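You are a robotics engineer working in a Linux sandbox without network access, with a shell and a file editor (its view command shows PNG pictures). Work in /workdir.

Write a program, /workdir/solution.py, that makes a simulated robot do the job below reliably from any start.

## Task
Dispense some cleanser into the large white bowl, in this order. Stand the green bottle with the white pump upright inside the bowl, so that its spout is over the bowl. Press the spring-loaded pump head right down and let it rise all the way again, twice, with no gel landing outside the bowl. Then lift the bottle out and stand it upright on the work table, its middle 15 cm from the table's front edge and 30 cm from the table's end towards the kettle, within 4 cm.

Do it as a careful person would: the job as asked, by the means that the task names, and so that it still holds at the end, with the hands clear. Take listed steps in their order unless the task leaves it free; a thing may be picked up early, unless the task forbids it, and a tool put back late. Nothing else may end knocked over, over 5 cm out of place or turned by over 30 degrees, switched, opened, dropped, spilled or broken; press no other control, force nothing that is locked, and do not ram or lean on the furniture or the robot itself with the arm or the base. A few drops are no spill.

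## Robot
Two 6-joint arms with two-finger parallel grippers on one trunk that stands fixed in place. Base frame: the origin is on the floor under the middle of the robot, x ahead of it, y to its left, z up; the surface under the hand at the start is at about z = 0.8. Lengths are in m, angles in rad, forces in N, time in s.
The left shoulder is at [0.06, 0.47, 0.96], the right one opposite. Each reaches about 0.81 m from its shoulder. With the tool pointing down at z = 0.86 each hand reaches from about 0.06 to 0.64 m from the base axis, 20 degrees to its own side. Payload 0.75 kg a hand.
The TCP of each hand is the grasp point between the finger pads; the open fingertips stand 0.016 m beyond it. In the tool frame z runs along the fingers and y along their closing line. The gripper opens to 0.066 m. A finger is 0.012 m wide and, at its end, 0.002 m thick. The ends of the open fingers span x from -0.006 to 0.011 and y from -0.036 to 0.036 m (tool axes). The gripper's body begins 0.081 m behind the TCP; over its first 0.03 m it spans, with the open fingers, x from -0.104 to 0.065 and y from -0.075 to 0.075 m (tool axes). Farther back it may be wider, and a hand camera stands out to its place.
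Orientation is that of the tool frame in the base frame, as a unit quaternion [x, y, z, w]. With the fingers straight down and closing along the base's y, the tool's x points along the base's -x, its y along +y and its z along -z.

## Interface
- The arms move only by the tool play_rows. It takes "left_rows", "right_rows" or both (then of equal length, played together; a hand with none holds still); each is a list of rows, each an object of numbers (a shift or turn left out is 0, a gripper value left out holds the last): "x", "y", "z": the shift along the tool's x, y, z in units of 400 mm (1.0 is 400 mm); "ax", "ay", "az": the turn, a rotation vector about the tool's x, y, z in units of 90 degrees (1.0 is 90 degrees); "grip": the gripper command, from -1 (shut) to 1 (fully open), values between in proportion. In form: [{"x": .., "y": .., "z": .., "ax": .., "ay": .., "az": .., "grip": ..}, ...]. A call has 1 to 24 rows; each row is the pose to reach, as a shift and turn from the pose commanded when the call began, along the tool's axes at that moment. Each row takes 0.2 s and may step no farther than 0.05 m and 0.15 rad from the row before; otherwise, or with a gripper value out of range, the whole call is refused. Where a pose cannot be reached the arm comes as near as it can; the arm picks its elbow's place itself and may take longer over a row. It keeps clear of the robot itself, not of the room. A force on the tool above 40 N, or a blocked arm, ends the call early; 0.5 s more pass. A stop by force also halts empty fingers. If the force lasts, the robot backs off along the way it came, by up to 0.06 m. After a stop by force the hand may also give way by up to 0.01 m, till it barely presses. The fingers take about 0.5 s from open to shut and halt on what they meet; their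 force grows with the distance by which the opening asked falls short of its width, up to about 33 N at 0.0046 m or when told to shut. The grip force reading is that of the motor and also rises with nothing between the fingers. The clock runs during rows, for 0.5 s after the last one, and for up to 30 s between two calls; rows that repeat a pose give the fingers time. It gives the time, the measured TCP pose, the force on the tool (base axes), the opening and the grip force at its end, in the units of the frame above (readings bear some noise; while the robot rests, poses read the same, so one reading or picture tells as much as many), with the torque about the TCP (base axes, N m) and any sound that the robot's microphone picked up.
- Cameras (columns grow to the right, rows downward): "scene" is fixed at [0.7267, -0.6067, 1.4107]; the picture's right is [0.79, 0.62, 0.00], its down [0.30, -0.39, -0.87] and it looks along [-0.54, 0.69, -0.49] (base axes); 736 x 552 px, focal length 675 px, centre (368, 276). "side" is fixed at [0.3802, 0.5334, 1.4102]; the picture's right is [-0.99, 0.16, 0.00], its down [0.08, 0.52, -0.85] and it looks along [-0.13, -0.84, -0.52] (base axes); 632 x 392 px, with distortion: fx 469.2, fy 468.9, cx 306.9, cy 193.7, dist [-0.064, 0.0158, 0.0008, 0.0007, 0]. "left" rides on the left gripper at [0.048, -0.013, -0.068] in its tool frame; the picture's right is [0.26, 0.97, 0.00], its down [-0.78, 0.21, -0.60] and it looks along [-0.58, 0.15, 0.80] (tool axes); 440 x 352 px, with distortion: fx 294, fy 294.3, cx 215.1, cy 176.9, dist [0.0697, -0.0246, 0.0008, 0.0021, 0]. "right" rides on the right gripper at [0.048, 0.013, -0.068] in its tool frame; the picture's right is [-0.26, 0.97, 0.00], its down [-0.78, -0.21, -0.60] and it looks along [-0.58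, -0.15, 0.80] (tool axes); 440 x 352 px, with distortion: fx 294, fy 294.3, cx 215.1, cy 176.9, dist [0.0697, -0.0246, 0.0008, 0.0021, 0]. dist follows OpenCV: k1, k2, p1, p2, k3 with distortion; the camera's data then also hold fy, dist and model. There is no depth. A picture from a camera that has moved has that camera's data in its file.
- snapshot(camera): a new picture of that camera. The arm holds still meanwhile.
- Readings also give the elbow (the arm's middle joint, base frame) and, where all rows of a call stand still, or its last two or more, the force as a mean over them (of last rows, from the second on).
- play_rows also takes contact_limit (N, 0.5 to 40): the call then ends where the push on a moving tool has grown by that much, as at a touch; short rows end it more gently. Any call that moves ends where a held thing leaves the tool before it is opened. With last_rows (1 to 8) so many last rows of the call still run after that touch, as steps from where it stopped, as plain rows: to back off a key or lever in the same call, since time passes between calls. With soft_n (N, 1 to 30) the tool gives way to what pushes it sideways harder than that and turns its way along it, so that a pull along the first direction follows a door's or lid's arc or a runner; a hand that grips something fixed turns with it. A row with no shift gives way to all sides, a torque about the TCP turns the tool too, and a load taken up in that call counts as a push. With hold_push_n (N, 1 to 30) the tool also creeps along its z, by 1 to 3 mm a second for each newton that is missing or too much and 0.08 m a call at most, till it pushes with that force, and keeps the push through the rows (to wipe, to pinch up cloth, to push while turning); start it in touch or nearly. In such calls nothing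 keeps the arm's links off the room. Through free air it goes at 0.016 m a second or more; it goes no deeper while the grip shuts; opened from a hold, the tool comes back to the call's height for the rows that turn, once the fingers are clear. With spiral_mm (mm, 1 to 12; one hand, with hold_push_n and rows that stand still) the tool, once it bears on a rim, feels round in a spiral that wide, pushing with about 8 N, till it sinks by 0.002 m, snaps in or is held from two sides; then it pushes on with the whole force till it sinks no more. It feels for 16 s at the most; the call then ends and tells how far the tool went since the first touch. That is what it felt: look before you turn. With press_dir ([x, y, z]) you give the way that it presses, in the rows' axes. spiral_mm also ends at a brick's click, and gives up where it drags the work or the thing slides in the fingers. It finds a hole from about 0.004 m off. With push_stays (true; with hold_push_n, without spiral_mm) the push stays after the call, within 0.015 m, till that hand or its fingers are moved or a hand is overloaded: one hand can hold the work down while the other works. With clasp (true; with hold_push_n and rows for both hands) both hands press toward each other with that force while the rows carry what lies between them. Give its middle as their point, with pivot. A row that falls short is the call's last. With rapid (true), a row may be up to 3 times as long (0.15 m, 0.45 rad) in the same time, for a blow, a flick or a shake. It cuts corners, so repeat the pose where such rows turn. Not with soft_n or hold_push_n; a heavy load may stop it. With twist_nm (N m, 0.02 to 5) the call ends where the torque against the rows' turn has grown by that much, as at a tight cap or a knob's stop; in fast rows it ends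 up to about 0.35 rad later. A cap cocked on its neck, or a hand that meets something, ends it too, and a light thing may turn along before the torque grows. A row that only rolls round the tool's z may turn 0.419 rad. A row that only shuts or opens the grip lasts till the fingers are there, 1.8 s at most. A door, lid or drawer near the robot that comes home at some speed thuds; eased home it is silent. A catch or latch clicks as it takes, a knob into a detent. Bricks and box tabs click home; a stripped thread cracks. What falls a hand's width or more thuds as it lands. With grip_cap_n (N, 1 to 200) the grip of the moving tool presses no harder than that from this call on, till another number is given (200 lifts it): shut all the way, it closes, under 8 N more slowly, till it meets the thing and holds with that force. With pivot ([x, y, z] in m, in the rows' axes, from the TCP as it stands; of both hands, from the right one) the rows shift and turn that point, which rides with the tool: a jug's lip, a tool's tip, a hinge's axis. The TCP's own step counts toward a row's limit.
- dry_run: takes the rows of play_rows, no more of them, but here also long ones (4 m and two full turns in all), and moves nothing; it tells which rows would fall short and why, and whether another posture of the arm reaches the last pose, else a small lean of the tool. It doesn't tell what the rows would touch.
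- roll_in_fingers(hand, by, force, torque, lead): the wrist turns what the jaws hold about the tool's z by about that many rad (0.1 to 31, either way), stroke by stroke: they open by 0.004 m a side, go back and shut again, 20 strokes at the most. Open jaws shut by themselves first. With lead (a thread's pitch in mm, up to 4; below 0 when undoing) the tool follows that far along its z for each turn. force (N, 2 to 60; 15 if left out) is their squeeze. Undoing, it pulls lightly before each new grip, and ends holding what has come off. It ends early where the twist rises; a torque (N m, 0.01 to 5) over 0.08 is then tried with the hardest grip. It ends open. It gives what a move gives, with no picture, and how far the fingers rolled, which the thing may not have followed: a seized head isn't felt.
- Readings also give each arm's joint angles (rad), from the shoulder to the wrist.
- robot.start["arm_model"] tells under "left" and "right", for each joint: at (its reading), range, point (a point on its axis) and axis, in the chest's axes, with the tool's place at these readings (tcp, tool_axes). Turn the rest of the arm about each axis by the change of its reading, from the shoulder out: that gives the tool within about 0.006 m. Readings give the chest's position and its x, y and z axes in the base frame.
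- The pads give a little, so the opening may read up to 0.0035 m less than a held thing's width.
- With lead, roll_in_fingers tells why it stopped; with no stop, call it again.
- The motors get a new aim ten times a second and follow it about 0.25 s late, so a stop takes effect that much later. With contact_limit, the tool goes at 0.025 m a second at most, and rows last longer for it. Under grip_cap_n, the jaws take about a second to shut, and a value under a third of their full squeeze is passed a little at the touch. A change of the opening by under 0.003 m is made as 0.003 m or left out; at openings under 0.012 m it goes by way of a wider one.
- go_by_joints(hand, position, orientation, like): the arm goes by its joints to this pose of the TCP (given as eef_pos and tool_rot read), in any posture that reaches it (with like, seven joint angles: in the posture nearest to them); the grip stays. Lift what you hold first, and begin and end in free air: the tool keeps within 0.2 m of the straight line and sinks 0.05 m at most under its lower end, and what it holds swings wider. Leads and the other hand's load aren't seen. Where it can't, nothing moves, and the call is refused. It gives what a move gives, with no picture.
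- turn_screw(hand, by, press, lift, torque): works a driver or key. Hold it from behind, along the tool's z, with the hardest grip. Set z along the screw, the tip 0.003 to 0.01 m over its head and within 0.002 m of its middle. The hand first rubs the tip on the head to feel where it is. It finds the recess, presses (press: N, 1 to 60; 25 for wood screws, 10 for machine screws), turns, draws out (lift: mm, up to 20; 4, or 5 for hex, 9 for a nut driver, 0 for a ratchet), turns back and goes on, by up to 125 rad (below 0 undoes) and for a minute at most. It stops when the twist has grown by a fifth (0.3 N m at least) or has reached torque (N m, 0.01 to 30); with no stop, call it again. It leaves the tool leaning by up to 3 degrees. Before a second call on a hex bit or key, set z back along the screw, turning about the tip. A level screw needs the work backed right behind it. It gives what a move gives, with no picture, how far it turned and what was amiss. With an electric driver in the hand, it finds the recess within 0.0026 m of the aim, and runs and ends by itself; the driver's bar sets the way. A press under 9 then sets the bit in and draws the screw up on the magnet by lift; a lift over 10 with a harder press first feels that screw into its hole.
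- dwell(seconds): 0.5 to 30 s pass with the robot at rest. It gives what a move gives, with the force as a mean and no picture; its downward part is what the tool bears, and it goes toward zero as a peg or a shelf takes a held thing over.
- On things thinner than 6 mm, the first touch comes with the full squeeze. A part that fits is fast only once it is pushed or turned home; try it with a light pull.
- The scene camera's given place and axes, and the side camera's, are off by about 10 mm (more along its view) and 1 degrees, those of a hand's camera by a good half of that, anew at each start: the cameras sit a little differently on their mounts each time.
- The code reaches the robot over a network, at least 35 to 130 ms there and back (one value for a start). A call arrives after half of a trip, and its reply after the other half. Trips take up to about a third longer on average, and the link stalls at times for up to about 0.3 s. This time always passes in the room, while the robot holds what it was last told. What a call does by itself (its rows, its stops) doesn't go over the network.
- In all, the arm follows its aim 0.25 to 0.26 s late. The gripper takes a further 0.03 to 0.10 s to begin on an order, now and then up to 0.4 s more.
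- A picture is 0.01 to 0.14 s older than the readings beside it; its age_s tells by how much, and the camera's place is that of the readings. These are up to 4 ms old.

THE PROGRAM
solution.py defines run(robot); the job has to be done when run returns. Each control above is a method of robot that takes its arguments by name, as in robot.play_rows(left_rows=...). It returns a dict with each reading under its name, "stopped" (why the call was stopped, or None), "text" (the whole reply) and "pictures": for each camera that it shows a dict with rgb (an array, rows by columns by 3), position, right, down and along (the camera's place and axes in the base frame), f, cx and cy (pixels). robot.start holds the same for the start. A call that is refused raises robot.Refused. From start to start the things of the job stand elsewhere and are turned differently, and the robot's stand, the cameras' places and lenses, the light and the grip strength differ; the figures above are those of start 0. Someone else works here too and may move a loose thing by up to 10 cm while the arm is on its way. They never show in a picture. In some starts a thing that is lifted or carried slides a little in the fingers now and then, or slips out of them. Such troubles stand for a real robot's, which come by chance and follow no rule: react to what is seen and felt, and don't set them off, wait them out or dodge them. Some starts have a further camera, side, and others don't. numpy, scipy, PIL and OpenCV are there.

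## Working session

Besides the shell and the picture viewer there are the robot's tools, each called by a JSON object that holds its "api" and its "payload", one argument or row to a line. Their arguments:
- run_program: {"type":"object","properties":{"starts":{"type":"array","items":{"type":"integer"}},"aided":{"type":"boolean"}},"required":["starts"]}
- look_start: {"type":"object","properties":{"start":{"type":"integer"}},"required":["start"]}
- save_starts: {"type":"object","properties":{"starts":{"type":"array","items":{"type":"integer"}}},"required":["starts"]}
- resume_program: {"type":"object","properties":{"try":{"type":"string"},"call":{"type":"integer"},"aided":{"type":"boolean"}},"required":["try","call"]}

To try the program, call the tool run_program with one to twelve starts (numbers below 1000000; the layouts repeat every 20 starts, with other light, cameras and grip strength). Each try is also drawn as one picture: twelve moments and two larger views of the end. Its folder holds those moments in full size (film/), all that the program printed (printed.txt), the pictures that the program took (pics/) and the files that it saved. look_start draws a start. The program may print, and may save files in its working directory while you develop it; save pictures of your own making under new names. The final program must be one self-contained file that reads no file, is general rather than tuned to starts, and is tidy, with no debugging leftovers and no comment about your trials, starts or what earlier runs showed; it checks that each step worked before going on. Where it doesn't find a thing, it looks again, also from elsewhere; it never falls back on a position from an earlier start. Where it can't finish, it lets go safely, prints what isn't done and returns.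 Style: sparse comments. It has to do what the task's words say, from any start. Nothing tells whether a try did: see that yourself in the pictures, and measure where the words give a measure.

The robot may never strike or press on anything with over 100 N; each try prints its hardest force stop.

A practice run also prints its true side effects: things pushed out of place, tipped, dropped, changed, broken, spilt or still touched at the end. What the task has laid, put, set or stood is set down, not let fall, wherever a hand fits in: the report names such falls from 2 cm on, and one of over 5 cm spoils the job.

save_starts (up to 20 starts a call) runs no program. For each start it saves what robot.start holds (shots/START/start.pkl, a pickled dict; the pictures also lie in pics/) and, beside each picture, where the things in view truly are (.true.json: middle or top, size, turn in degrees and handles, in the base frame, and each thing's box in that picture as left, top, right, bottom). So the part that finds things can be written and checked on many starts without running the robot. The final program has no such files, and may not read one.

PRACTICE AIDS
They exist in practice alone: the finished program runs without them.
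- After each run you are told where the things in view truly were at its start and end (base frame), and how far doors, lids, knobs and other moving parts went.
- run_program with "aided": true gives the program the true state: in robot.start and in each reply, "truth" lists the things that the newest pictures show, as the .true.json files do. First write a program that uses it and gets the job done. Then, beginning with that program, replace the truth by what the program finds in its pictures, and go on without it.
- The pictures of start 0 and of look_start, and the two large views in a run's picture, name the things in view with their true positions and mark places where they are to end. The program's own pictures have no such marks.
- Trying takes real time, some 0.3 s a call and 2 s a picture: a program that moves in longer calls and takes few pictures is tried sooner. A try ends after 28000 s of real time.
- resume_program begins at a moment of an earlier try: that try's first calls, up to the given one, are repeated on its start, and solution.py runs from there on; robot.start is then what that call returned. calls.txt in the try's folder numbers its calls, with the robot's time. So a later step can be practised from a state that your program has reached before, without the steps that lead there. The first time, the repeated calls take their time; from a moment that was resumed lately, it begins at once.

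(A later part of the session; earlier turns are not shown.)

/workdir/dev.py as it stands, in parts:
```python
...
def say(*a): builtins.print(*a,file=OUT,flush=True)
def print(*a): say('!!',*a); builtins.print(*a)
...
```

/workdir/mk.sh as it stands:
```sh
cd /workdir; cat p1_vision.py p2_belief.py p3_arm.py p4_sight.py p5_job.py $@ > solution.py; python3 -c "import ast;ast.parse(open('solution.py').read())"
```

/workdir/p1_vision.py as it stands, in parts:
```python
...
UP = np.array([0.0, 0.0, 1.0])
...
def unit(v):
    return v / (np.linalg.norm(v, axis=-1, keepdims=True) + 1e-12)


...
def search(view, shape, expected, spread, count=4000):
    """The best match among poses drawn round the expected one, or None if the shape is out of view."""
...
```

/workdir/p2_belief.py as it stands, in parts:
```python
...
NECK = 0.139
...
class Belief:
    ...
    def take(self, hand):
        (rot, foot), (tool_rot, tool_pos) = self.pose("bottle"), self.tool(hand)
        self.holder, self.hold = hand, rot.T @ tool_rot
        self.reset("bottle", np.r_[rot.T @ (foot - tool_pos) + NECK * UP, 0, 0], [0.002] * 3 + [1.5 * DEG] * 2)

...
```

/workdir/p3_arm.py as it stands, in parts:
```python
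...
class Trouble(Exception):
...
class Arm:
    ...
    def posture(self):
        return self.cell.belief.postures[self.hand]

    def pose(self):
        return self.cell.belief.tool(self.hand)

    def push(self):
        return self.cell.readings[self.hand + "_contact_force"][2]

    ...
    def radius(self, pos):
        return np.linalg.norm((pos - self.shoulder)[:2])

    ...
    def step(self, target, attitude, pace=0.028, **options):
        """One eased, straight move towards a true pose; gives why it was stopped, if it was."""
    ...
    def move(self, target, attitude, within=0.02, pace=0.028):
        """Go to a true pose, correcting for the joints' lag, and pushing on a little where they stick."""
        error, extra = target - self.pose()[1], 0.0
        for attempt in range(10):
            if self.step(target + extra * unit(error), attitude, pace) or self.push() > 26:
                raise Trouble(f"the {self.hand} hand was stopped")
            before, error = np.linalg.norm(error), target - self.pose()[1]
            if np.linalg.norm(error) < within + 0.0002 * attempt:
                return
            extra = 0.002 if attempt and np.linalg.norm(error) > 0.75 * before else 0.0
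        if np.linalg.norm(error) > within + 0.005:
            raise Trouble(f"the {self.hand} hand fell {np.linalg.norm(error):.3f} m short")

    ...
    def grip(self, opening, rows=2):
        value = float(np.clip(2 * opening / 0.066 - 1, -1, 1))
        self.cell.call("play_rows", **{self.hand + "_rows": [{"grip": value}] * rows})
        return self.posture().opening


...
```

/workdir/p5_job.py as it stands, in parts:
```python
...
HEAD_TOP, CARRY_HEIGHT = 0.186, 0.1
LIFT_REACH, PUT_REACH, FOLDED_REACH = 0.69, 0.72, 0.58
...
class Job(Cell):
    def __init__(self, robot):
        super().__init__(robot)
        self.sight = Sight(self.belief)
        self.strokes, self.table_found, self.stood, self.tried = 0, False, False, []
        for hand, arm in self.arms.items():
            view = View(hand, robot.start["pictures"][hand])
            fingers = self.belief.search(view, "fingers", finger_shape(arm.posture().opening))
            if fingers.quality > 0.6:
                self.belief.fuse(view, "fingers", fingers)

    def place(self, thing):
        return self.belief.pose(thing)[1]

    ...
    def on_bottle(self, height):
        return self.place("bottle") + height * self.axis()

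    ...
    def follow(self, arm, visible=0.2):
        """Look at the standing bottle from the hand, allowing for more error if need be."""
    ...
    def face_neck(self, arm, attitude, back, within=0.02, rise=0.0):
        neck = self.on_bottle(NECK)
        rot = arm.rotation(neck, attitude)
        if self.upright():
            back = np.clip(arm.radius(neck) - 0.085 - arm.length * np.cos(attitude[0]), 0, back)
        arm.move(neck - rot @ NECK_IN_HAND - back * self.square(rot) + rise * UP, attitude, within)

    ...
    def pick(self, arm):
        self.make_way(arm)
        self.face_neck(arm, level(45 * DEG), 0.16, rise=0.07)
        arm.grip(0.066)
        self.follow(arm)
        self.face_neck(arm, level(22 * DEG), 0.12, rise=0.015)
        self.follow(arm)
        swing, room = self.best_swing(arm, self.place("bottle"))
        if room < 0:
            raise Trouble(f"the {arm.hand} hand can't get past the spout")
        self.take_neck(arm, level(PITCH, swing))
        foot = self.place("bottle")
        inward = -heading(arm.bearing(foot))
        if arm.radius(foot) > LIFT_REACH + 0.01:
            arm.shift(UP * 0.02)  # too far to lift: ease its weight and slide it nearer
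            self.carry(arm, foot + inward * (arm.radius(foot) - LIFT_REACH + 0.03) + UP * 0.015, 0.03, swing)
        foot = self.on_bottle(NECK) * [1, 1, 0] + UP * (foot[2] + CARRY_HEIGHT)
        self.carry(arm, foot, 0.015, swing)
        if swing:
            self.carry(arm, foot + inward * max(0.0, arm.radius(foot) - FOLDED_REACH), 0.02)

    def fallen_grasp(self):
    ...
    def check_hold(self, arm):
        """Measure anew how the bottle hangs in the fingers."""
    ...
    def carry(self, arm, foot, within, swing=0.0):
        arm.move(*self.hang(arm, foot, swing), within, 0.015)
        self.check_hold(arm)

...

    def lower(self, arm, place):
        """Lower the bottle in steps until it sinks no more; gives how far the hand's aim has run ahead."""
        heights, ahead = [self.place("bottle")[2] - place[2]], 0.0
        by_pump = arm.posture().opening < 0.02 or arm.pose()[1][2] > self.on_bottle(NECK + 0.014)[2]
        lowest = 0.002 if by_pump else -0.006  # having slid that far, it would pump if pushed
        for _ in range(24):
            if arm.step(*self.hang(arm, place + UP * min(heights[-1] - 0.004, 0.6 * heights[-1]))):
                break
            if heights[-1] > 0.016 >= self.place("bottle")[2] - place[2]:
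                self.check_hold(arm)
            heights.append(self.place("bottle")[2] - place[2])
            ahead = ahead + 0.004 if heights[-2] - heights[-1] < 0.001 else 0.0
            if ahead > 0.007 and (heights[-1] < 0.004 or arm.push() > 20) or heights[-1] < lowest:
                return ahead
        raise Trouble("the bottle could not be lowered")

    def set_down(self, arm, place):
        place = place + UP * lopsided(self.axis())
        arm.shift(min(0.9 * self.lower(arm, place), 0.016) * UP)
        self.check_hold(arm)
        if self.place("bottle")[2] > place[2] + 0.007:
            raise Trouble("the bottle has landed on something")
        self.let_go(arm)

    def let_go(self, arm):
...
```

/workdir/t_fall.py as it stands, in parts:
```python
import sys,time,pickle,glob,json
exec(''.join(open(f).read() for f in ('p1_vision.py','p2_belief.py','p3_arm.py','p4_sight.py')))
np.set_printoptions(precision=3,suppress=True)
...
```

```bash
cd /workdir && cat > solution.py <<'EOF'
def run(robot):
    s=robot.start
    print('stopped:',s.get('stopped'))
    print({k:v for k,v in s.items() if k.startswith('right_') and 'joint' not in k or 'sound' in k or k=='clock'})
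    t=s.get('truth') or []; t=t['things'] if isinstance(t,dict) else t
    print([(x['name'],x.get('centre'),x.get('tilt')) for x in t if 'bottle' in x['name']])
    r=robot.dwell(seconds=0.5); print(r['text'][-300:])
EOF
```

```text
(no output)
```

{"api": "resume_program", "payload": {
  "try": "028_start115",
  "call": 153,
  "aided": true
}}

```text
start 115: the program ran to its end; ended at 207 s after 1 calls; force stops 0; side effects: cleanser pump is still touched; picture: runs/029_start115/film.png
truly, at the start (base frame, m): cleanser bottle middle [0.466, 0.035, 0.871], turned -110.0 degrees; splash bowl middle [0.409, -0.271, 0.833], turned 164.0 degrees; cleanser pump middle [0.463, 0.027, 0.975], slid to -0.0 (shut 0.0, open 0.013); work table top [0.658, -0.219, 0.8], turned -180.0 degrees
truly, at the end (base frame, m): cleanser bottle middle [0.425, 0.049, 0.985], turned -124.0 degrees; splash bowl middle [0.41, -0.271, 0.833], turned 164.0 degrees; cleanser pump middle [0.418, 0.043, 1.089], slid to -0.0 (shut 0.0, open 0.013); work table top [0.658, -0.219, 0.8], turned -180.0 degrees; timer dial middle [0.605, -0.115, 0.837], turned to 0.0 degrees (shut 0.0, open 180.0); wind-up timer middle [0.605, -0.115, 0.814], turned -90.0 degrees; measuring jug middle [0.66, 0.29, 0.872], turned -80.0 degrees; bottle cap middle [0.8, -0.06, 0.932], turned -90.0 degrees; work table brush drawer middle [0.475, 0.18, 0.689], slid to 0.0 (shut 0.0, open 0.328)
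truly, parts that move: cleanser pump slides from 0 (shut) to 13 (open) mm: -0 at the start, -0 to 13 on the way, -0 at the end; timer dial turns from 0 (shut) to 180 (open) degrees: 0 at the start, 0 to 0 on the way, 0 at the end; work table mask drawer slides from 0 (shut) to 328 (open) mm: -0 at the start, -0 to -0 on the way, -0 at the end; work table brush drawer slides from 0 (shut) to 328 (open) mm: 0 at the start, 0 to 0 on the way, 0 at the end
stopped: None
{'clock': 206.1, 'right_eef_pos': [0.4257, 0.0468, 1.1063], 'right_tool_rot': [-0.366, 0.696, 0.28, 0.551], 'right_contact_force': [-15.5, -13.7, -6.5], 'right_moment': [0.31, -0.22, -0.11], 'right_opening': 0.0282, 'right_grip_force': 31.6, 'right_elbow': [0.146, -0.3489, 1.227]}
[('cleanser bottle', [0.425, 0.049, 0.985], 1), ('bottle cap', [0.8, -0.06, 0.932], 0)]
.27, -6.49]
right_moment: [0.3, -0.17, -0.1]
right_opening: 0.0282
right_grip_force: 31.9
right_joint angles: [0.956, 0.311, 0.0, 1.508, 0.262, -0.009, -0.276]
right_elbow: [0.146, -0.3489, 1.227]
chest position: [0.0, 0.0, 0.96]
chest axes: [[1.0, 0.0, -0.0001], [0.0, 1.0, 0.0], [0.0001, 0.0, 1.0]]
```

{"api": "resume_program", "payload": {
  "try": "028_start114",
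  "call": 111,
  "aided": true
}}

```text
start 114: the program ran to its end; ended at 185 s after 1 calls; force stops 0; side effects: cleanser bottle was let fall 5 cm into its place; picture: runs/030_start114/film.png
truly, at the start (base frame, m): cleanser bottle middle [0.57, 0.037, 0.871], turned 73.0 degrees; splash bowl middle [0.506, -0.174, 0.833], turned -93.0 degrees; cleanser pump middle [0.573, 0.045, 0.975], slid to -0.0 (shut 0.0, open 0.013); work table top [0.708, -0.219, 0.8], turned -180.0 degrees
truly, at the end (base frame, m): cleanser bottle middle [0.493, -0.042, 0.871], turned 58.0 degrees; splash bowl middle [0.506, -0.174, 0.833], turned -93.0 degrees; cleanser pump middle [0.498, -0.034, 0.975], slid to -0.0 (shut 0.0, open 0.013); work table top [0.708, -0.219, 0.8], turned -180.0 degrees; timer dial middle [0.655, -0.115, 0.837], turned to 0.0 degrees (shut 0.0, open 180.0); wind-up timer middle [0.655, -0.115, 0.814], turned -90.0 degrees; bottle cap middle [0.85, -0.06, 0.932], turned -90.0 degrees; mask practice form middle [0.725, -0.275, 0.838], turned -180.0 degrees; work table mask drawer middle [0.525, -0.219, 0.689], slid to -0.0 (shut 0.0, open 0.328); tea splash bottle middle [0.85, -0.06, 0.867], turned -90.0 degrees; work table brush drawer middle [0.525, 0.18, 0.689], slid to 0.0 (shut 0.0, open 0.328); measuring jug middle [0.71, 0.29, 0.872], turned -80.0 degrees
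truly, parts that move: cleanser pump slides from 0 (shut) to 13 (open) mm: -0 at the start, -0 to -0 on the way, -0 at the end; work table brush drawer slides from 0 (shut) to 328 (open) mm: 0 at the start, 0 to 0 on the way, 0 at the end; timer dial turns from 0 (shut) to 180 (open) degrees: 0 at the start, 0 to 0 on the way, 0 at the end; work table mask drawer slides from 0 (shut) to 328 (open) mm: -0 at the start, -0 to -0 on the way, -0 at the end
stopped: stopped in row 8 (right hand): the held thing left the tool; the commanded pose is now the measured one
{'clock': 183.4, 'right_eef_pos': [0.5042, -0.059, 1.0496], 'right_tool_rot': [-0.282, 0.727, 0.231, 0.582], 'right_contact_force': [-3.0, -3.4, -1.7], 'right_moment': [0.24, -0.24, 0.03], 'right_opening': 0.0, 'right_grip_force': 22.9, 'right_elbow': [0.1649, -0.373, 1.2301]}
[('cleanser bottle', [0.493, -0.042, 0.871], 0), ('bottle cap', [0.85, -0.06, 0.932], 0), ('tea splash bottle', [0.85, -0.06, 0.867], 0)]
56, -1.87]
right_moment: [0.23, -0.23, 0.0]
right_opening: 0.0
right_grip_force: 22.2
right_joint angles: [0.745, 0.293, 0.0, 1.754, -0.016, -0.257, 0.023]
right_elbow: [0.1649, -0.373, 1.2301]
chest position: [-0.0002, -0.0001, 0.9599]
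chest axes: [[1.0, 0.0, 0.0], [0.0, 1.0, 0.0], [0.0, 0.0, 1.0]]
```

```bash
cd /workdir && cp final_v2.py solution.py
```

```text
(no output)
```

```bash
cd /workdir && cp runs/029_start115/solution.py probe.py && cp probe.py solution.py
```

```text
(no output)
```

{"api": "resume_program", "payload": {
  "try": "028_start115",
  "call": 154,
  "aided": true
}}

```text
start 115: the program ran to its end; ended at 209 s after 1 calls; force stops 0; side effects: cleanser tipped; cleanser was dropped, not set down; picture: runs/031_start115/film.png
truly, at the start (base frame, m): cleanser bottle middle [0.466, 0.035, 0.871], turned -110.0 degrees; splash bowl middle [0.409, -0.271, 0.833], turned 164.0 degrees; cleanser pump middle [0.463, 0.027, 0.975], slid to -0.0 (shut 0.0, open 0.013); work table top [0.658, -0.219, 0.8], turned -180.0 degrees
truly, at the end (base frame, m): cleanser bottle middle [0.423, -0.047, 0.836], turned -145.0 degrees; splash bowl middle [0.41, -0.271, 0.833], turned 164.0 degrees; cleanser pump middle [0.477, -0.137, 0.831], slid to -0.0 (shut 0.0, open 0.013); work table top [0.658, -0.219, 0.8], turned -180.0 degrees; timer dial middle [0.605, -0.115, 0.837], turned to 0.0 degrees (shut 0.0, open 180.0); wind-up timer middle [0.605, -0.115, 0.814], turned -90.0 degrees; measuring jug middle [0.66, 0.29, 0.872], turned -80.0 degrees; bottle cap middle [0.8, -0.06, 0.932], turned -90.0 degrees
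truly, parts that move: cleanser pump slides from 0 (shut) to 13 (open) mm: -0 at the start, -0 to -0 on the way, -0 at the end; timer dial turns from 0 (shut) to 180 (open) degrees: 0 at the start, 0 to 0 on the way, 0 at the end
stopped: None
{'clock': 207.9, 'right_eef_pos': [0.4278, 0.0416, 1.1188], 'right_tool_rot': [-0.358, 0.693, 0.283, 0.558], 'right_contact_force': [-14.0, -12.0, -2.6], 'right_moment': [0.19, -0.28, -0.09], 'right_opening': 0.0, 'right_grip_force': 22.8, 'right_elbow': [0.143, -0.3539, 1.23]}
[('cleanser bottle', [0.423, -0.047, 0.836], 90), ('bottle cap', [0.8, -0.06, 0.932], 0)]
11.44, -10.64, -1.21]
right_moment: [-0.16, 0.07, 0.08]
right_opening: 0.0
right_grip_force: 23.4
right_joint angles: [0.949, 0.291, 0.0, 1.508, 0.342, -0.007, -0.356]
right_elbow: [0.143, -0.3539, 1.23]
chest position: [0.0, 0.0, 0.96]
chest axes: [[1.0, 0.0, 0.0], [0.0, 1.0, 0.0], [0.0, 0.0, 1.0]]
```

```bash
cd /workdir && cp final_v2.py solution.py
```

```text
(no output)
```

```bash
cd /workdir && cat > t_slip.py <<'EOF'
import glob,re,numpy as np
for f in sorted(glob.glob('runs/*/dev.txt')):
    L=open(f).read().split('\n'); ev=[]; big=False; lifts=0
    hook=any(l.startswith(('SAB','BLIND','FAR','TOP','STEM')) for l in L)
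    for i,l in enumerate(L):
        m=re.search(r' see .*inhand \[([^\]]*)\]',l)
        if m:
            v=np.array(m.group(1).split(),float)
            if abs(v[0]-3.5)>8 or abs(v[2]-2)>10:
                if not big: ev.append(f'slid{v.round()}@{i}')
                big=True
        if l.startswith('== take_neck'): lifts+=1; big=False; ev.append('|')
        if l.startswith('== let_go'): ev.append('ok')
        if 'held thing left' in l: ev.append('LEFT '+l.split()[0]+' '+re.findall(r'\[[^\]]*\]',l)[-1]+f'@{i}')
    if any(e.startswith(('slid','LEFT')) for e in ev): print(f.split('/')[1],'hook' if hook else '',' '.join(ev))
EOF
python3 t_slip.py
```

```text
013_start25  LEFT #34 [0.577, 0.059, 0.871]@34
015_start26  ok slid[12. -0. -3.]@93 ok ok ok
015_start31  ok LEFT #144 [0.426, -0.206, 0.878]@160 ok
015_start32  ok LEFT #156 [0.549, 0.18, 0.836]@173
020_start19 hook | | | slid[24. -0. 16.]@111 ok
020_start21 hook | | LEFT #67 [0.476, 0.11, 0.871]@70 | ok
021_start0 hook | slid[24. -1.  7.]@35 ok | slid[24. -0.  6.]@172 ok
021_start13 hook | slid[20.  2.  8.]@63 LEFT #61 [0.511, 0.118, 0.974]@66 ok | slid[25.  0.  6.]@206 ok
021_start29 hook | slid[22.  0.  8.]@39 ok | slid[20.  0.  9.]@195 ok
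022_start18  | slid[ 30. -11.   8.]@35 ok | ok
022_start26 hook | ok | ok | ok | ok | LEFT #335 [0.419, 0.0, 0.871]@407
023_start25 hook | LEFT #36 [0.797, -0.012, 0.835]@37
023_start26 hook | LEFT #31 [0.607, 0.055, 0.871]@31 | ok | LEFT #126 [0.618, 0.025, 0.871]@135 | LEFT #176 [0.462, -0.036, 0.836]@194 |
023_start36 hook | | LEFT #67 [0.526, -0.012, 0.871]@70 | ok
024_start26  | slid[19.  0. 23.]@39 LEFT #38 [0.556, 0.071, 0.871]@40 | ok
```

```bash
cd /workdir && cat stem.py && python3 - <<'EOF'
s=open('p5_job.py').read()
def rep(a,b):
    global s
    assert s.count(a)==1,a
    s=s.replace(a,b)
rep('''self.strokes, self.table_found, self.stood, self.tried = 0, False, False, []''',
    '''self.strokes, self.regrips, self.table_found, self.stood, self.tried = 0, 0, False, False, []''')
rep('''            self.carry(arm, foot + inward * (arm.radius(foot) - LIFT_REACH + 0.03) + UP * 0.015, 0.03, swing)
        foot = self.on_bottle(NECK) * [1, 1, 0] + UP * (foot[2] + CARRY_HEIGHT)
        self.carry(arm, foot, 0.015, swing)
        if swing:
            self.carry(arm, foot + inward * max(0.0, arm.radius(foot) - FOLDED_REACH), 0.02)
''','''            self.lift(arm, foot + inward * (arm.radius(foot) - LIFT_REACH + 0.03), 0.015, 0.03, swing)
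        foot = np.r_[self.on_bottle(NECK)[:2], foot[2]]
        self.lift(arm, foot, CARRY_HEIGHT, 0.015, swing)
        if swing:
            self.carry(arm, foot + inward * max(0.0, arm.radius(foot) - FOLDED_REACH) + UP * CARRY_HEIGHT, 0.02)

    def hangs_by_pump(self, arm):
        return arm.posture().opening < 0.02 or arm.pose()[1][2] > self.on_bottle(NECK + 0.014)[2]

    def lift(self, arm, place, height, within, swing):
        """Raise the bottle over the place. If it slides down to its pump, set it back for a better grip."""
        self.carry(arm, place + UP * height, within, swing)
        if self.hangs_by_pump(arm) and self.regrips < 3:
            self.regrips += 1
            self.set_down(arm, place, swing)
            raise Trouble("the bottle slid in the fingers and was set back")
''')
rep('''    def lower(self, arm, place):''','''    def lower(self, arm, place, swing):''')
rep('''        by_pump = arm.posture().opening < 0.02 or arm.pose()[1][2] > self.on_bottle(NECK + 0.014)[2]
        lowest = 0.002 if by_pump else -0.006  # having slid that far, it would pump if pushed
''','''        lowest = 0.002 if self.hangs_by_pump(arm) else -0.006  # a push on the pump would dispense
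''')
rep('''min(heights[-1] - 0.004, 0.6 * heights[-1]))):''','''min(heights[-1] - 0.004, 0.6 * heights[-1]), swing)):''')
rep('''    def set_down(self, arm, place):''','''    def set_down(self, arm, place, swing=0.0):''')
rep('''self.lower(arm, place), 0.016)''','''self.lower(arm, place, swing), 0.016)''')
open('p5_job.py','w').write(s)
s=open('p3_arm.py').read()
rep('''            if self.step(target + extra * unit(error), attitude, pace) or self.push() > 26:
                raise Trouble(f"the {self.hand} hand was stopped")
''','''            stopped = self.step(target + extra * unit(error), attitude, pace)
            if stopped or self.push() > 26:
                raise Trouble(stopped or f"the {self.hand} hand presses on something")
''')
open('p3_arm.py','w').write(s)
EOF
```

```text
_tn=Job.take_neck; ONCE=[0]
def take_neck(self,arm,attitude):
    _tn(self,arm,attitude)
    ONCE[0]+=1
    if ONCE[0]<=2:
        arm.grip(0.048); self.belief.let_go(); self.follow(arm)
        self.face_neck(arm,attitude,0,0.002,rise=0.019); self.follow(arm); say('STEM',arm.grip(0,3)); self.belief.take(arm.hand); self.check_hold(arm)
Job.take_neck=take_neck
```

```bash
cd /workdir && cat > stem.py <<'EOF'

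_tn=Job.take_neck; ONCE=[0,0]
def take_neck(self,arm,attitude):
    _tn(self,arm,attitude)
    phase=int(self.strokes==2); odd=int(abs(self.robot.start['right_eef_pos'][0])*1e4)%2
    if not ONCE[phase]:
        ONCE[phase]=1
        arm.grip(0.048); self.belief.let_go(); self.follow(arm)
        self.face_neck(arm,attitude,0,0.002,rise=0.019 if phase==odd else 0.036); self.follow(arm); say('STEM',arm.grip(0,3),np.degrees(attitude)); self.belief.take(arm.hand); self.check_hold(arm)
Job.take_neck=take_neck
EOF
sh mk.sh dev.py stem.py
```

```text
(no output)
```

{"api": "run_program", "payload": {
  "starts": [13,26,28,29,0],
  "aided": true
}}

```text
start 13: the program ran to its end; ended at 330 s after 287 calls; force stops 0; side effects: none; picture: runs/032_start13/film.png
truly, at the start (base frame, m): cleanser bottle middle [0.498, 0.044, 0.871], turned 84.0 degrees; splash bowl middle [0.384, -0.155, 0.833], turned 56.0 degrees; cleanser pump middle [0.499, 0.052, 0.975], slid to -0.0 (shut 0.0, open 0.013); work table top [0.658, -0.219, 0.8], turned 180.0 degrees
truly, at the end (base frame, m): cleanser bottle middle [0.434, 0.139, 0.871], turned 14.0 degrees; splash bowl middle [0.384, -0.155, 0.833], turned 56.0 degrees; cleanser pump middle [0.442, 0.141, 0.975], slid to -0.0 (shut 0.0, open 0.013); work table top [0.658, -0.219, 0.8], turned 180.0 degrees
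truly, parts that move: cleanser pump slides from 0 (shut) to 13 (open) mm: -0 at the start, -0 to 13 on the way, -0 at the end; work table brush drawer slides from 0 (shut) to 328 (open) mm: 0 at the start, 0 to 0 on the way, 0 at the end; timer dial turns from 0 (shut) to 180 (open) degrees: 0 at the start, 0 to 0 on the way, 0 at the end; work table mask drawer slides from 0 (shut) to 328 (open) mm: -0 at the start, -0 to -0 on the way, -0 at the end
Trouble: the bottle is not where it was
Trouble: the bottle slid in the fingers and was set back
Done: pumped twice into the bowl, and the bottle stands at its place.

start 26: the program ran to its end; ended at 500 s after 400 calls; force stops 0; side effects: none; picture: runs/032_start26/film.png
truly, at the start (base frame, m): cleanser bottle middle [0.598, 0.061, 0.871], turned -27.0 degrees; splash bowl middle [0.446, -0.195, 0.833], turned 159.0 degrees; cleanser pump middle [0.606, 0.057, 0.975], slid to -0.0 (shut 0.0, open 0.013); work table top [0.708, -0.219, 0.8], turned -180.0 degrees
truly, at the end (base frame, m): cleanser bottle middle [0.476, 0.134, 0.871], turned 0.0 degrees; splash bowl middle [0.446, -0.195, 0.833], turned 159.0 degrees; cleanser pump middle [0.484, 0.134, 0.975], slid to -0.0 (shut 0.0, open 0.013); work table top [0.708, -0.219, 0.8], turned -180.0 degrees
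truly, parts that move: cleanser pump slides from 0 (shut) to 13 (open) mm: -0 at the start, -0 to 13 on the way, -0 at the end; work table brush drawer slides from 0 (shut) to 328 (open) mm: 0 at the start, 0 to 0 on the way, 0 at the end; timer dial turns from 0 (shut) to 180 (open) degrees: 0 at the start, 0 to 0 on the way, 0 at the end; work table mask drawer slides from 0 (shut) to 328 (open) mm: -0 at the start, -0 to -0 on the way, -0 at the end; mist pump slides from 0 (shut) to 6 (open) mm: -0 at the start, -0 to -0 on the way, -0 at the end
Trouble: the bottle slid in the fingers and was set back
Trouble: the bottle slid in the fingers and was set back
Done: pumped twice into the bowl, and the bottle stands at its place.

start 28: the program ran to its end; ended at 336 s after 279 calls; force stops 0; side effects: none; picture: runs/032_start28/film.png
truly, at the start (base frame, m): cleanser bottle middle [0.469, 0.066, 0.871], turned 132.0 degrees; splash bowl middle [0.41, -0.113, 0.833], turned 6.0 degrees; cleanser pump middle [0.463, 0.072, 0.975], slid to -0.0 (shut 0.0, open 0.013); work table top [0.658, -0.219, 0.8], turned 180.0 degrees; timer dial middle [0.605, -0.115, 0.837], turned to 0.0 degrees (shut 0.0, open 180.0)
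truly, at the end (base frame, m): cleanser bottle middle [0.433, 0.14, 0.871], turned 136.0 degrees; splash bowl middle [0.41, -0.113, 0.833], turned 6.0 degrees; cleanser pump middle [0.426, 0.146, 0.975], slid to -0.0 (shut 0.0, open 0.013); work table top [0.658, -0.219, 0.8], turned 180.0 degrees
truly, parts that move: cleanser pump slides from 0 (shut) to 13 (open) mm: -0 at the start, -0 to 13 on the way, -0 at the end; timer dial turns from 0 (shut) to 180 (open) degrees: 0 at the start, 0 to 0 on the way, 0 at the end; work table brush drawer slides from 0 (shut) to 328 (open) mm: 0 at the start, 0 to 0 on the way, 0 at the end; work table mask drawer slides from 0 (shut) to 328 (open) mm: -0 at the start, -0 to -0 on the way, -0 at the end
Trouble: the bottle slid in the fingers and was set back
Trouble: the bottle is not where it was
Done: pumped twice into the bowl, and the bottle stands at its place.

start 29: the program ran to its end; ended at 696 s after 378 calls; force stops 1, the hardest at 40 N; side effects: cleanser tipped; picture: runs/032_start29/film.png
truly, at the start (base frame, m): cleanser bottle middle [0.517, 0.101, 0.871], turned 150.0 degrees; splash bowl middle [0.376, -0.139, 0.833], turned -103.0 degrees; cleanser pump middle [0.509, 0.105, 0.975], slid to -0.0 (shut 0.0, open 0.013)
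truly, at the end (base frame, m): cleanser bottle middle [0.567, 0.184, 0.836], turned 53.0 degrees; splash bowl middle [0.376, -0.139, 0.833], turned -103.0 degrees; cleanser pump middle [0.654, 0.126, 0.831], slid to -0.0 (shut 0.0, open 0.013); work table top [0.658, -0.169, 0.8], turned -180.0 degrees
truly, parts that move: cleanser pump slides from 0 (shut) to 13 (open) mm: -0 at the start, -0 to 13 on the way, -0 at the end; work table brush drawer slides from 0 (shut) to 328 (open) mm: 0 at the start, 0 to 0 on the way, 0 at the end; timer dial turns from 0 (shut) to 180 (open) degrees: 0 at the start, 0 to 0 on the way, 0 at the end; work table mask drawer slides from 0 (shut) to 328 (open) mm: -0 at the start, -0 to -0 on the way, -0 at the end; mirror light button slides from 0 (shut) to 2 (open) mm: -0 at the start, -0 to -0 on the way, -0 at the end; mist pump slides from 0 (shut) to 6 (open) mm: -0 at the start, -0 to -0 on the way, -0 at the end
Trouble: the bottle slid in the fingers and was set back
Trouble: the bottle slid in the fingers and was set back
Trouble: stopped in row 6 (left hand): the held thing left the tool; the commanded pose is now the measured one
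Trouble: stopped in row 2 (right hand): the force on the tool passed its limit at 40 N (the readings are from after the stop); the commanded pose is now the measured one
Trouble: the fallen bottle is out of reach
Trouble: the fallen bottle is out of reach
Trouble: the fallen bottle is out of reach
Trouble: the fallen bottle is out of reach
Trouble: the fallen bottle is out of reach
Trouble: the fallen bottle is out of reach
Trouble: the fallen bottle is out of reach
Trouble: the fallen bottle is out of reach
Trouble: the fallen bottle is out of reach
Not done: standing the bottle at its place on the table

start 0: the program ran to its end; ended at 383 s after 312 calls; force stops 0; side effects: none; picture: runs/032_start0/film.png
truly, at the start (base frame, m): cleanser bottle middle [0.46, 0.009, 0.871], turned 15.0 degrees; splash bowl middle [0.388, -0.221, 0.833], turned -65.0 degrees; cleanser pump middle [0.468, 0.011, 0.975], slid to -0.0 (shut 0.0, open 0.013); work table top [0.608, -0.269, 0.8], turned 180.0 degrees; timer dial middle [0.555, -0.165, 0.837], turned to 0.0 degrees (shut 0.0, open 180.0); wind-up timer middle [0.555, -0.165, 0.814], turned -90.0 degrees
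truly, at the end (base frame, m): cleanser bottle middle [0.381, 0.09, 0.871], turned 34.0 degrees; splash bowl middle [0.388, -0.221, 0.833], turned -65.0 degrees; cleanser pump middle [0.388, 0.095, 0.975], slid to -0.0 (shut 0.0, open 0.013); work table top [0.608, -0.269, 0.8], turned 180.0 degrees; timer dial middle [0.555, -0.165, 0.837], turned to 0.0 degrees (shut 0.0, open 180.0)
truly, parts that move: cleanser pump slides from 0 (shut) to 13 (open) mm: -0 at the start, -0 to 13 on the way, -0 at the end; timer dial turns from 0 (shut) to 180 (open) degrees: 0 at the start, 0 to 0 on the way, 0 at the end; work table brush drawer slides from 0 (shut) to 328 (open) mm: 0 at the start, 0 to 0 on the way, 0 at the end
Trouble: the bottle is not where it was
Trouble: the bottle slid in the fingers and was set back
Trouble: the bottle slid in the fingers and was set back
Done: pumped twice into the bowl, and the bottle stands at its place.
```

```bash
cd /workdir && n=$(grep -n 'held thing left' runs/032_start29/dev.txt | head -1 | cut -d: -f1); sed -n "$((n-16)),$((n+70))p" runs/032_start29/dev.txt | cut -c1-200
```

```text
#258 303 l d0 [329.6 -56.2 945.8] [14. -1. -0.] q [-0.  -0.6] F [-6.  9.  5.] 0.0481  [0.376, -0.141, 0.878] 0 -0.0
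#259 305 l d43 [350.9 -90.5 952.2] [13. -0. -0.] q [ 0.  -0.5] F [-7. 16.  3.] 0.0481  [0.376, -0.141, 0.878] 0 -0.0
#260 306 l d3 [350.8 -94.3 951.5] [13. -0. -0.] q [ 0.  -0.5] F [-7. 16.  4.] 0.0481  [0.376, -0.141, 0.878] 0 -0.0
     see [81] left bottle q0.83 v0.48 mis0 [ 373.2 -137.9  808.2] [-0.2 -0.5] spout 120
#262 307 l d30 [ 362.6 -122.1  952.8] [13. -0. -0.] q [ 0.  -0.4] F [-9. 16.  3.] 0.0481  [0.376, -0.141, 0.878] 0 -0.0
     see [82] left bottle q0.71 v0.48 mis0 [ 373.1 -138.   808.2] [-0.1 -0.5] spout 120
#264 308 l d19 [ 371.4 -139.   951.2] [13. -0.  0.] q [-0.  -0.4] F [-10.  16.   3.] 0.0481  [0.376, -0.141, 0.878] 0 -0.0
     see [83] left bottle q0.74 v0.43 mis0 [ 373.1 -138.   808.2] [-0.1 -0.5] spout 120
#266 310 l d0 [ 372.9 -139.9  951.3] [13. -0.  0.] q [-0.  -0.3] F [-9. 15.  3.] 0.03  [0.375, -0.142, 0.878] 0 -0.0
     see [84] left bottle q0.65 v0.38 mis0 [ 372.7 -137.3  808.3] [-0.3 -1. ] inhand [ 4.  -0.4  0.9] [ -0.7 -12.4]
#268 313 l d100 [ 375.2 -141.9 1005.6] [16. -0. -1.] q [-0.1 -0.1] F [ -1.   1. -15.] 0.03  [0.377, -0.142, 0.932] 1 -0.0
#269 315 l d46 [ 373.4 -137.3 1053.3] [12. -0. -1.] q [ 0.  -0.1] F [  8. -12.  -9.] 0.03  [0.378, -0.142, 0.98] 3 -0.0
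     see [85] left bottle q0.71 v0.38 mis5 [ 373.3 -141.1  909.7] [-0.4  1.6] inhand [ 4.4 -0.4  0.6] [ -0.6 -13.8]
== put
#271 321 l d334 [ 429.   189.6 1051.8] [13. -1. -3.] q [-0.1 -0.4] F [ 13. -11.  -5.] 0.03  [0.433, 0.183, 0.977] 4 -0.0
     see [86] left bottle q0.80 v0.38 mis1 [427.7 182.  908.7] [0. 3.] inhand [ 4.1 -0.2  0.8] [ -0.4 -14.3]
#273 324 l d66 [ 429.8  193.  1010. ] [11. -0. -1.] q [-0.  -0.6] F [1. 1. 3.] 0.0 stopped in row 6 (left hand): the held thing left the tool; th [0.526, 0.122, 0.836] 90 -0.0
!! Trouble: stopped in row 6 (left hand): the held thing left the tool; the commanded pose is now the measured one
== recover
== withdraw
#274 324 r d0 [ 248.1 -355.7 1159.4] [101.  -2.  15.] q [0. 2.] F [-1. -3. -3.] 0.0655  [0.526, 0.122, 0.836] 90 -0.0
== withdraw
#275 327 l d70 [ 431.1  199.  1072.2] [41.  0.  0.] q [-0.   0.5] F [-3.  5. -9.] 0.0  [0.526, 0.122, 0.836] 90 -0.0
#277 330 l d0 [ 429.5  197.3 1073.8] [41.  0.  0.] q [0.  0.5] F [-5.  2. -8.] 0.0659  [0.526, 0.122, 0.836] 90 -0.0
== survey
#278 334 l d204 [ 240.6  205.1 1157.8] [ 84.   2. -16.] q [-0.   1.7] F [ -6.  11. -14.] 0.0659  [0.526, 0.122, 0.836] 90 -0.0
#279 337 r d156 [ 241.5 -202.1 1146.5] [86. -2. 28.] q [-0.   1.7] F [ -4. -10.  -6.] 0.0655  [0.526, 0.122, 0.836] 90 -0.0
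     FIND bowl 5 True [ 374.4 -136.5  802.4] [0. 0. 1.] spout 120 [..90]
     FIND bottle 7 False [435.3 186.3 867. ] [0. 0. 1.] spout 120 [..90]
     FIND bottle 8 True [464.9 162.  841.9] [ 0.83 -0.56 -0.01] spout 147 [..90]
== pick_fallen
#284 370 l d156 [ 250.2  358.2 1158.8] [101.   1. -15.] q [0. 2.] F [ 8. -6.  6.] 0.0659  [0.526, 0.122, 0.836] 90 -0.0
#285 375 r d394 [512.    4.9 942.1] [32. 14. 84.] q [1.2 0.3] F [-12. -10.   4.] 0.0655  [0.526, 0.122, 0.836] 90 -0.0
     see [91] right bottle q0.82 v0.59 mis4 [465.2 159.3 840.2] [ 47.4 -32.2] spout 147
== take_neck
#287 377 r d69 [537.2  15.  884.2] [29. 14. 86.] q [1.7 0.3] F [-11.  -9.   7.] 0.0655  [0.526, 0.122, 0.836] 90 -0.0
     see [92] right bottle q0.88 v0.51 mis3 [465.5 159.8 838.5] [ 47.4 -32.1] spout 147
#289 378 r d0 [538.2  16.1 885.8] [28. 14. 87.] q [1.7 0.3] F [-11. -11.   5.] 0.0477  [0.526, 0.122, 0.836] 90 -0.0
#290 380 r d41 [561.8  39.  860.2] [29. 14. 86.] q [1.5 0.3] F [-12. -10.   8.] 0.0477  [0.526, 0.122, 0.836] 90 -0.0
#291 380 r d5 [559.7  41.9 860.7] [29. 14. 86.] q [1.4 0.3] F [-12. -10.   8.] 0.0477  [0.526, 0.122, 0.836] 90 -0.0
     see [93] right bottle q0.85 v0.49 mis1 [465.6 160.2 837.7] [ 47.4 -32.1] spout 147
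#293 382 r d29 [573.4  60.3 843.6] [29. 14. 86.] q [1.2 0.3] F [-15. -11.   8.] 0.0477  [0.526, 0.122, 0.836] 90 -0.0
#294 383 r d5 [573.6  63.8 846.6] [30. 13. 86.] q [1.1 0.3] F [-16. -12.   9.] 0.0477  [0.526, 0.122, 0.836] 90 -0.0
     see [94] right bottle q0.83 v0.49 mis2 [465.1 160.6 837.9] [ 47.6 -32. ] spout 147
#296 385 r d20 [582.3  77.8 839.3] [30. 14. 86.] q [0.9 0.4] F [-23. -17.  12.] 0.0475  [0.526, 0.122, 0.836] 90 -0.0
#297 386 r d3 [583.5  83.4 858.4] [29. 14. 85.] q [0.9 0.4] F [10.  6. -1.] 0.0477 stopped in row 2 (right hand): the force on the tool passed it [0.562, 0.175, 0.836] 90 -0.0
!! Trouble: stopped in row 2 (right hand): the force on the tool passed its limit at 40 N (the readings are from after the stop); the commanded pose is now the measured one
== recover
#298 387 r d0 [582.6  82.6 854.6] [29. 14. 86.] q [0.9 0.4] F [12.  7. -2.] 0.0556  [0.567, 0.184, 0.836] 90 -0.0
== back_out
#299 388 r d7 [583.3  81.5 853.5] [30. 14. 86.] q [0.8 0.4] F [11.  8. -6.] 0.0556  [0.567, 0.184, 0.836] 90 -0.0
#300 389 r d7 [582.4  80.3 849.2] [30. 13. 86.] q [0.8 0.4] F [ 20.  15. -12.] 0.0556  [0.567, 0.184, 0.836] 90 -0.0
#301 389 r d9 [582.2  79.7 856.3] [31. 13. 86.] q [0.8 0.4] F [ 14.  11. -11.] 0.0556  [0.567, 0.184, 0.836] 90 -0.0
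#302 390 r d7 [581.9  79.1 860.9] [31. 14. 86.] q [0.8 0.4] F [10.  8. -9.] 0.0556  [0.567, 0.184, 0.836] 90 -0.0
#303 392 r d85 [538.5  23.5 913.1] [29. 16. 86.] q [1.4 0.3] F [15. 13. -9.] 0.0556  [0.567, 0.184, 0.836] 90 -0.0
== withdraw
#304 397 r d0 [544.2  23.9 916. ] [27.  2. -2.] q [1.5 0. ] F [ 10.   7. -12.] 0.0556  [0.567, 0.184, 0.836] 90 -0.0
#305 398 r d173 [533.4   3.5 987.8] [29. -1. -1.] q [ 3.  -0.2] F [-1. -2. -8.] 0.0556  [0.567, 0.184, 0.836] 90 -0.0
#307 402 r d97 [ 507.8  -14.  1077.7] [40. -3. -1.] q [ 3.1 -0.8] F [-1. -2. -9.] 0.0556  [0.567, 0.184, 0.836] 90 -0.0
#308 403 r d0 [ 507.5  -14.5 1079.5] [40. -3. -1.] q [ 3.1 -0.8] F [ 5.  5. -5.] 0.0655  [0.567, 0.184, 0.836] 90 -0.0
== withdraw
#309 404 l d0 [ 248.1  359.6 1159.3] [101.   1. -15.] q [0. 2.] F [-0. -1. -0.] 0.0659  [0.567, 0.184, 0.836] 90 -0.0
== survey
#310 407 l d160 [ 242.1  202.2 1149.4] [ 86.   2. -14.] q [-0.   1.8] F [-6.  8. -6.] 0.0659  [0.567, 0.184, 0.836] 90 -0.0
#311 408 r d333 [ 506.1  -14.3 1081.5] [40. -4. -1.] q [ 3.1 -0.8] F [ 5.  2. -5.] 0.0655  [0.567, 0.184, 0.836] 90 -0.0
#312 410 r d332 [ 417.3  -73.9 1109.3] [54. -4.  9.] q [ 3.1 -1.1] F [13. 15.  6.] 0.0655  [0.567, 0.184, 0.836] 90 -0.0
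#313 411 r d221 [ 333.7 -130.9 1129.9] [68. -5. 19.] q [ 3.1 -1.4] F [ 8. 10.  5.] 0.0655  [0.567, 0.184, 0.836] 90 -0.0
#314 413 r d118 [ 273.6 -171.9 1144.8] [78. -6. 27.] q [ 3.1 -1.7] F [4. 7. 1.] 0.0655  [0.567, 0.184, 0.836] 90 -0.0
#315 414 r d44 [ 256.9 -183.  1146.7] [82. -6. 28.] q [ 3.1 -1.7] F [ 8. 12.  8.] 0.0655  [0.567, 0.184, 0.836] 90 -0.0
     FIND bowl 5 True [ 371.7 -138.2  803.6] [0. 0. 1.] spout 147 [..98]
     FIND bottle 6 False [464.2 161.3 839. ] [ 0.83 -0.56 -0.01] spout 147 [..98]
     FIND bottle 8 True [506.7 225.9 840.8] [ 0.8  -0.6  -0.01] spout 30 [..98]
== pick_fallen
!! Trouble: the fallen bottle is out of reach
== recover
== withdraw
#320 445 r d0 [ 255.5 -182.3 1148.6] [81. -6. 11.] q [ 3.1 -1.7] F [ 0. -1. -5.] 0.0655  [0.567, 0.184, 0.836] 90 -0.0
#321 446 r d0 [ 255.5 -182.3 1148.8] [81. -6. 11.] q [ 3.1 -1.7] F [-0. -1. -4.] 0.0655  [0.567, 0.184, 0.836] 90 -0.0
== withdraw
#322 447 l d0 [ 242.2  199.2 1150. ] [ 85.   2. -14.] q [-0.   1.7] F [-0.  1. -1.] 0.0659  [0.567, 0.184, 0.836] 90 -0.0
== survey
     FIND bowl 6 True [ 371.8 -138.3  803.5] [0. 0. 1.] spout 30 [..102]
     FIND bottle 5 False [506.5 225.7 840.9] [ 0.8  -0.6  -0.01] spout 30 [..102]
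     FIND bottle 8 True [506.8 225.8 841.2] [ 0.79 -0.61 -0.01] spout 30 [..102]
== pick_fallen
!! Trouble: the fallen bottle is out of reach
== recover
```

View /workdir/runs/032_start29/film.png

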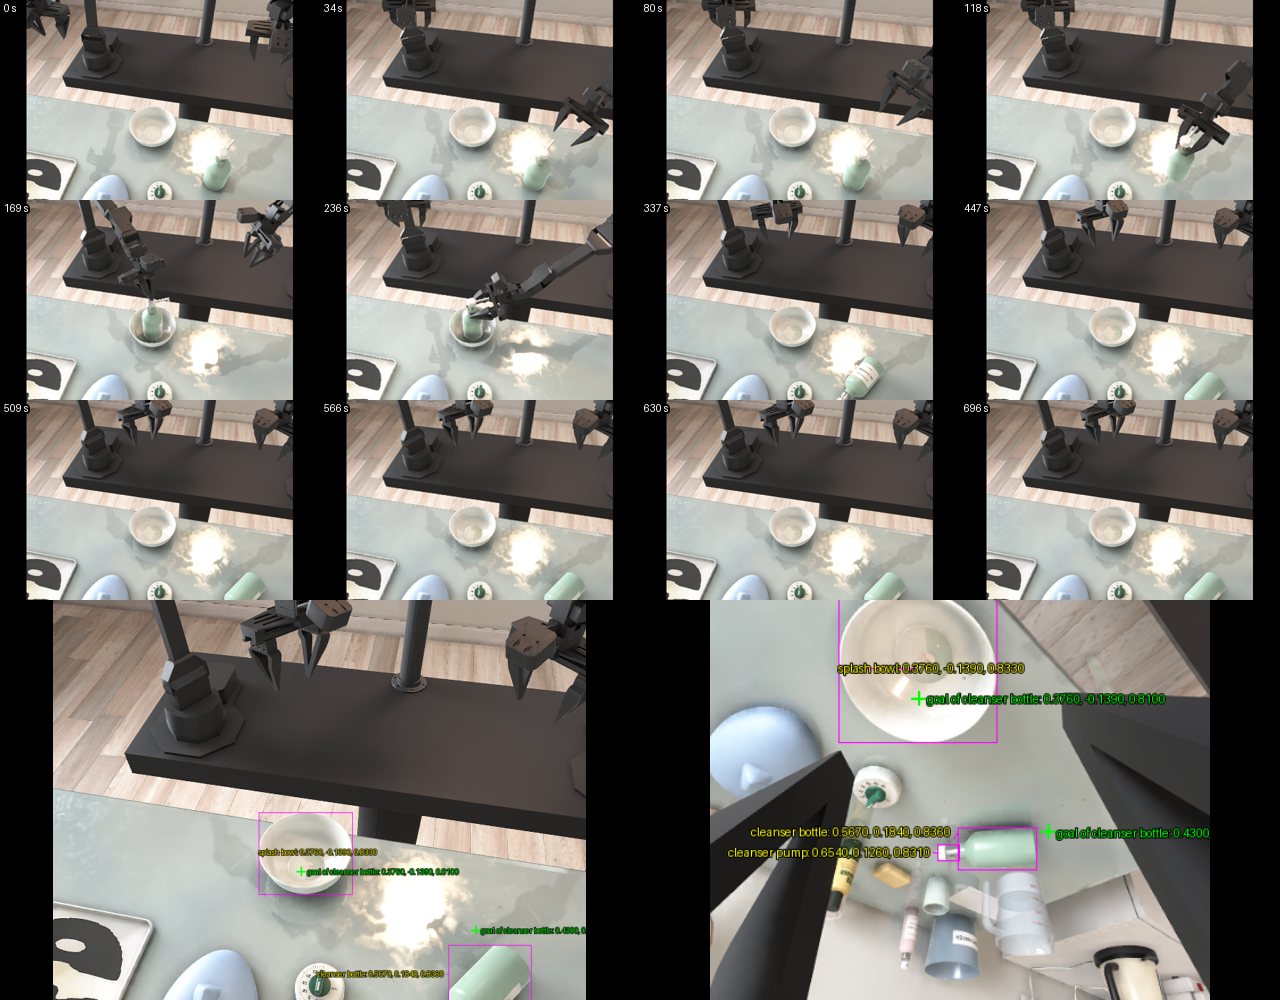

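```bash
cd /workdir && for s in 13 28; do echo "#### $s"; grep -n -A14 'STEM' runs/032_start$s/dev.txt | grep -v -E 'see \[' | cut -c1-170 | head -26; done; for s in 13 26 28 29 0; do python3 - <<EOF
import re
L=open('runs/032_start$s/dev.txt').read().split('\n'); sec=''; out=[]
for l in L:
    if l.startswith('=='): sec=l[3:]
    m=re.search(r'\] \d+ (-?[\d.]+)',l[l.rfind('[',0,len(l)):]) if l.startswith('#') else None
    if m and float(m.group(1))>0.0015 and sec!='stroke': out.append((l.split()[0],sec,m.group(1)))
print($s,'pump moved outside strokes:',out)
EOF
done
```

```text
#### 13
215:STEM 0.0259 [13. -0.  0.]
217-#195 222 r d100 [ 380.1 -152.4 1060.6] [14. -0. -0.] q [-0.  -0.3] F [  2.   3. -16.] 0.0259  [0.382, -0.158, 0.969] 1 -0.0
219-== set_down
220-#197 224 r d36 [ 384.5 -153.1 1047.3] [11. -0. -1.] q [ 0.  -0.4] F [-1.  1.  5.] 0.0259  [0.39, -0.156, 0.956] 3 -0.0
221-#198 225 r d30 [ 383.2 -151.5 1017.7] [13. -1. -0.] q [ 0.  -0.5] F [ 2. -1.  5.] 0.0259  [0.387, -0.156, 0.925] 1 -0.0
222-#199 226 r d18 [ 382.6 -150.5  997.9] [13. -0. -1.] q [ 0.  -0.6] F [-1.  1.  5.] 0.0259  [0.386, -0.156, 0.906] 1 -0.0
223-#200 227 r d11 [ 384.  -150.7  988.3] [13. -0. -1.] q [-0.  -0.6] F [-0.  2.  5.] 0.0259  [0.387, -0.156, 0.896] 1 -0.0
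224-#201 228 r d7 [ 384.8 -151.8  981.9] [13. -1. -0.] q [ 0.  -0.7] F [ 1. -1.  4.] 0.0259  [0.388, -0.156, 0.889] 1 -0.0
226-#203 229 r d5 [ 381.9 -152.9  975.9] [13. -0. -0.] q [-0.  -0.7] F [1. 1. 5.] 0.0259  [0.385, -0.158, 0.883] 1 -0.0
227-#204 230 r d5 [ 381.9 -152.3  971.9] [13. -0. -0.] q [-0.  -0.7] F [-3. -1.  4.] 0.0259  [0.385, -0.157, 0.879] 1 -0.0
228-#205 231 r d0 [ 381.9 -152.4  971.7] [13. -0. -0.] q [-0.  -0.7] F [-3. -2.  4.] 0.0259  [0.385, -0.157, 0.879] 1 -0.0
#### 28
37:STEM 0.0256 [13. -0.  0.]
39-#37 49 l d100 [ 459.8   59.1 1049.7] [14.  1.  0.] q [ 0.  -0.3] F [  0.  -2. -16.] 0.0256  [0.464, 0.065, 0.958] 1 -0.0
41-== set_down
42-#39 51 l d34 [ 463.2   61.6 1048.9] [10.  1.  1.] q [-0.  -0.4] F [ 1. -3.  4.] 0.0256  [0.473, 0.064, 0.957] 3 -0.0
43-#40 52 l d34 [ 466.    62.3 1015.5] [13.  1.  1.] q [ 0.  -0.4] F [ 3. -1.  4.] 0.0256  [0.473, 0.068, 0.923] 1 -0.0
44-#41 53 l d21 [464.5  63.1 994.2] [13.  1.  1.] q [ 0.  -0.5] F [ 3. -2.  4.] 0.0256  [0.472, 0.069, 0.902] 1 -0.0
45-#42 54 l d13 [464.7  61.5 982.2] [13.  1.  1.] q [-0.  -0.5] F [ 3. -2.  5.] 0.0256  [0.472, 0.068, 0.89] 1 -0.0
46-#43 55 l d8 [463.5  62.5 974.6] [13.  1.  1.] q [-0.  -0.5] F [ 3. -2.  5.] 0.0256  [0.471, 0.068, 0.882] 1 -0.0
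48-#45 57 l d4 [463.1  61.4 969.8] [13.  2.  1.] q [ 0.  -0.6] F [ 2. -1.  4.] 0.0256  [0.47, 0.067, 0.878] 1 -0.0
49-#46 58 l d4 [463.5  61.2 966.2] [13.  1.  1.] q [ 0.  -0.6] F [ 3. -2.  4.] 0.0256  [0.47, 0.066, 0.874] 1 -0.0
50-#47 59 l d4 [464.   61.2 963.9] [12.  2.  1.] q [ 0.  -0.6] F [ 3. -2.  5.] 0.0256  [0.472, 0.066, 0.872] 1 -0.0
51-#48 60 l d0 [463.9  61.2 963.9] [12.  2.  1.] q [ 0.  -0.6] F [ 2. -1.  5.] 0.0256  [0.472, 0.066, 0.872] 1 -0.0
13 pump moved outside strokes: []
26 pump moved outside strokes: []
28 pump moved outside strokes: []
29 pump moved outside strokes: []
0 pump moved outside strokes: []
```

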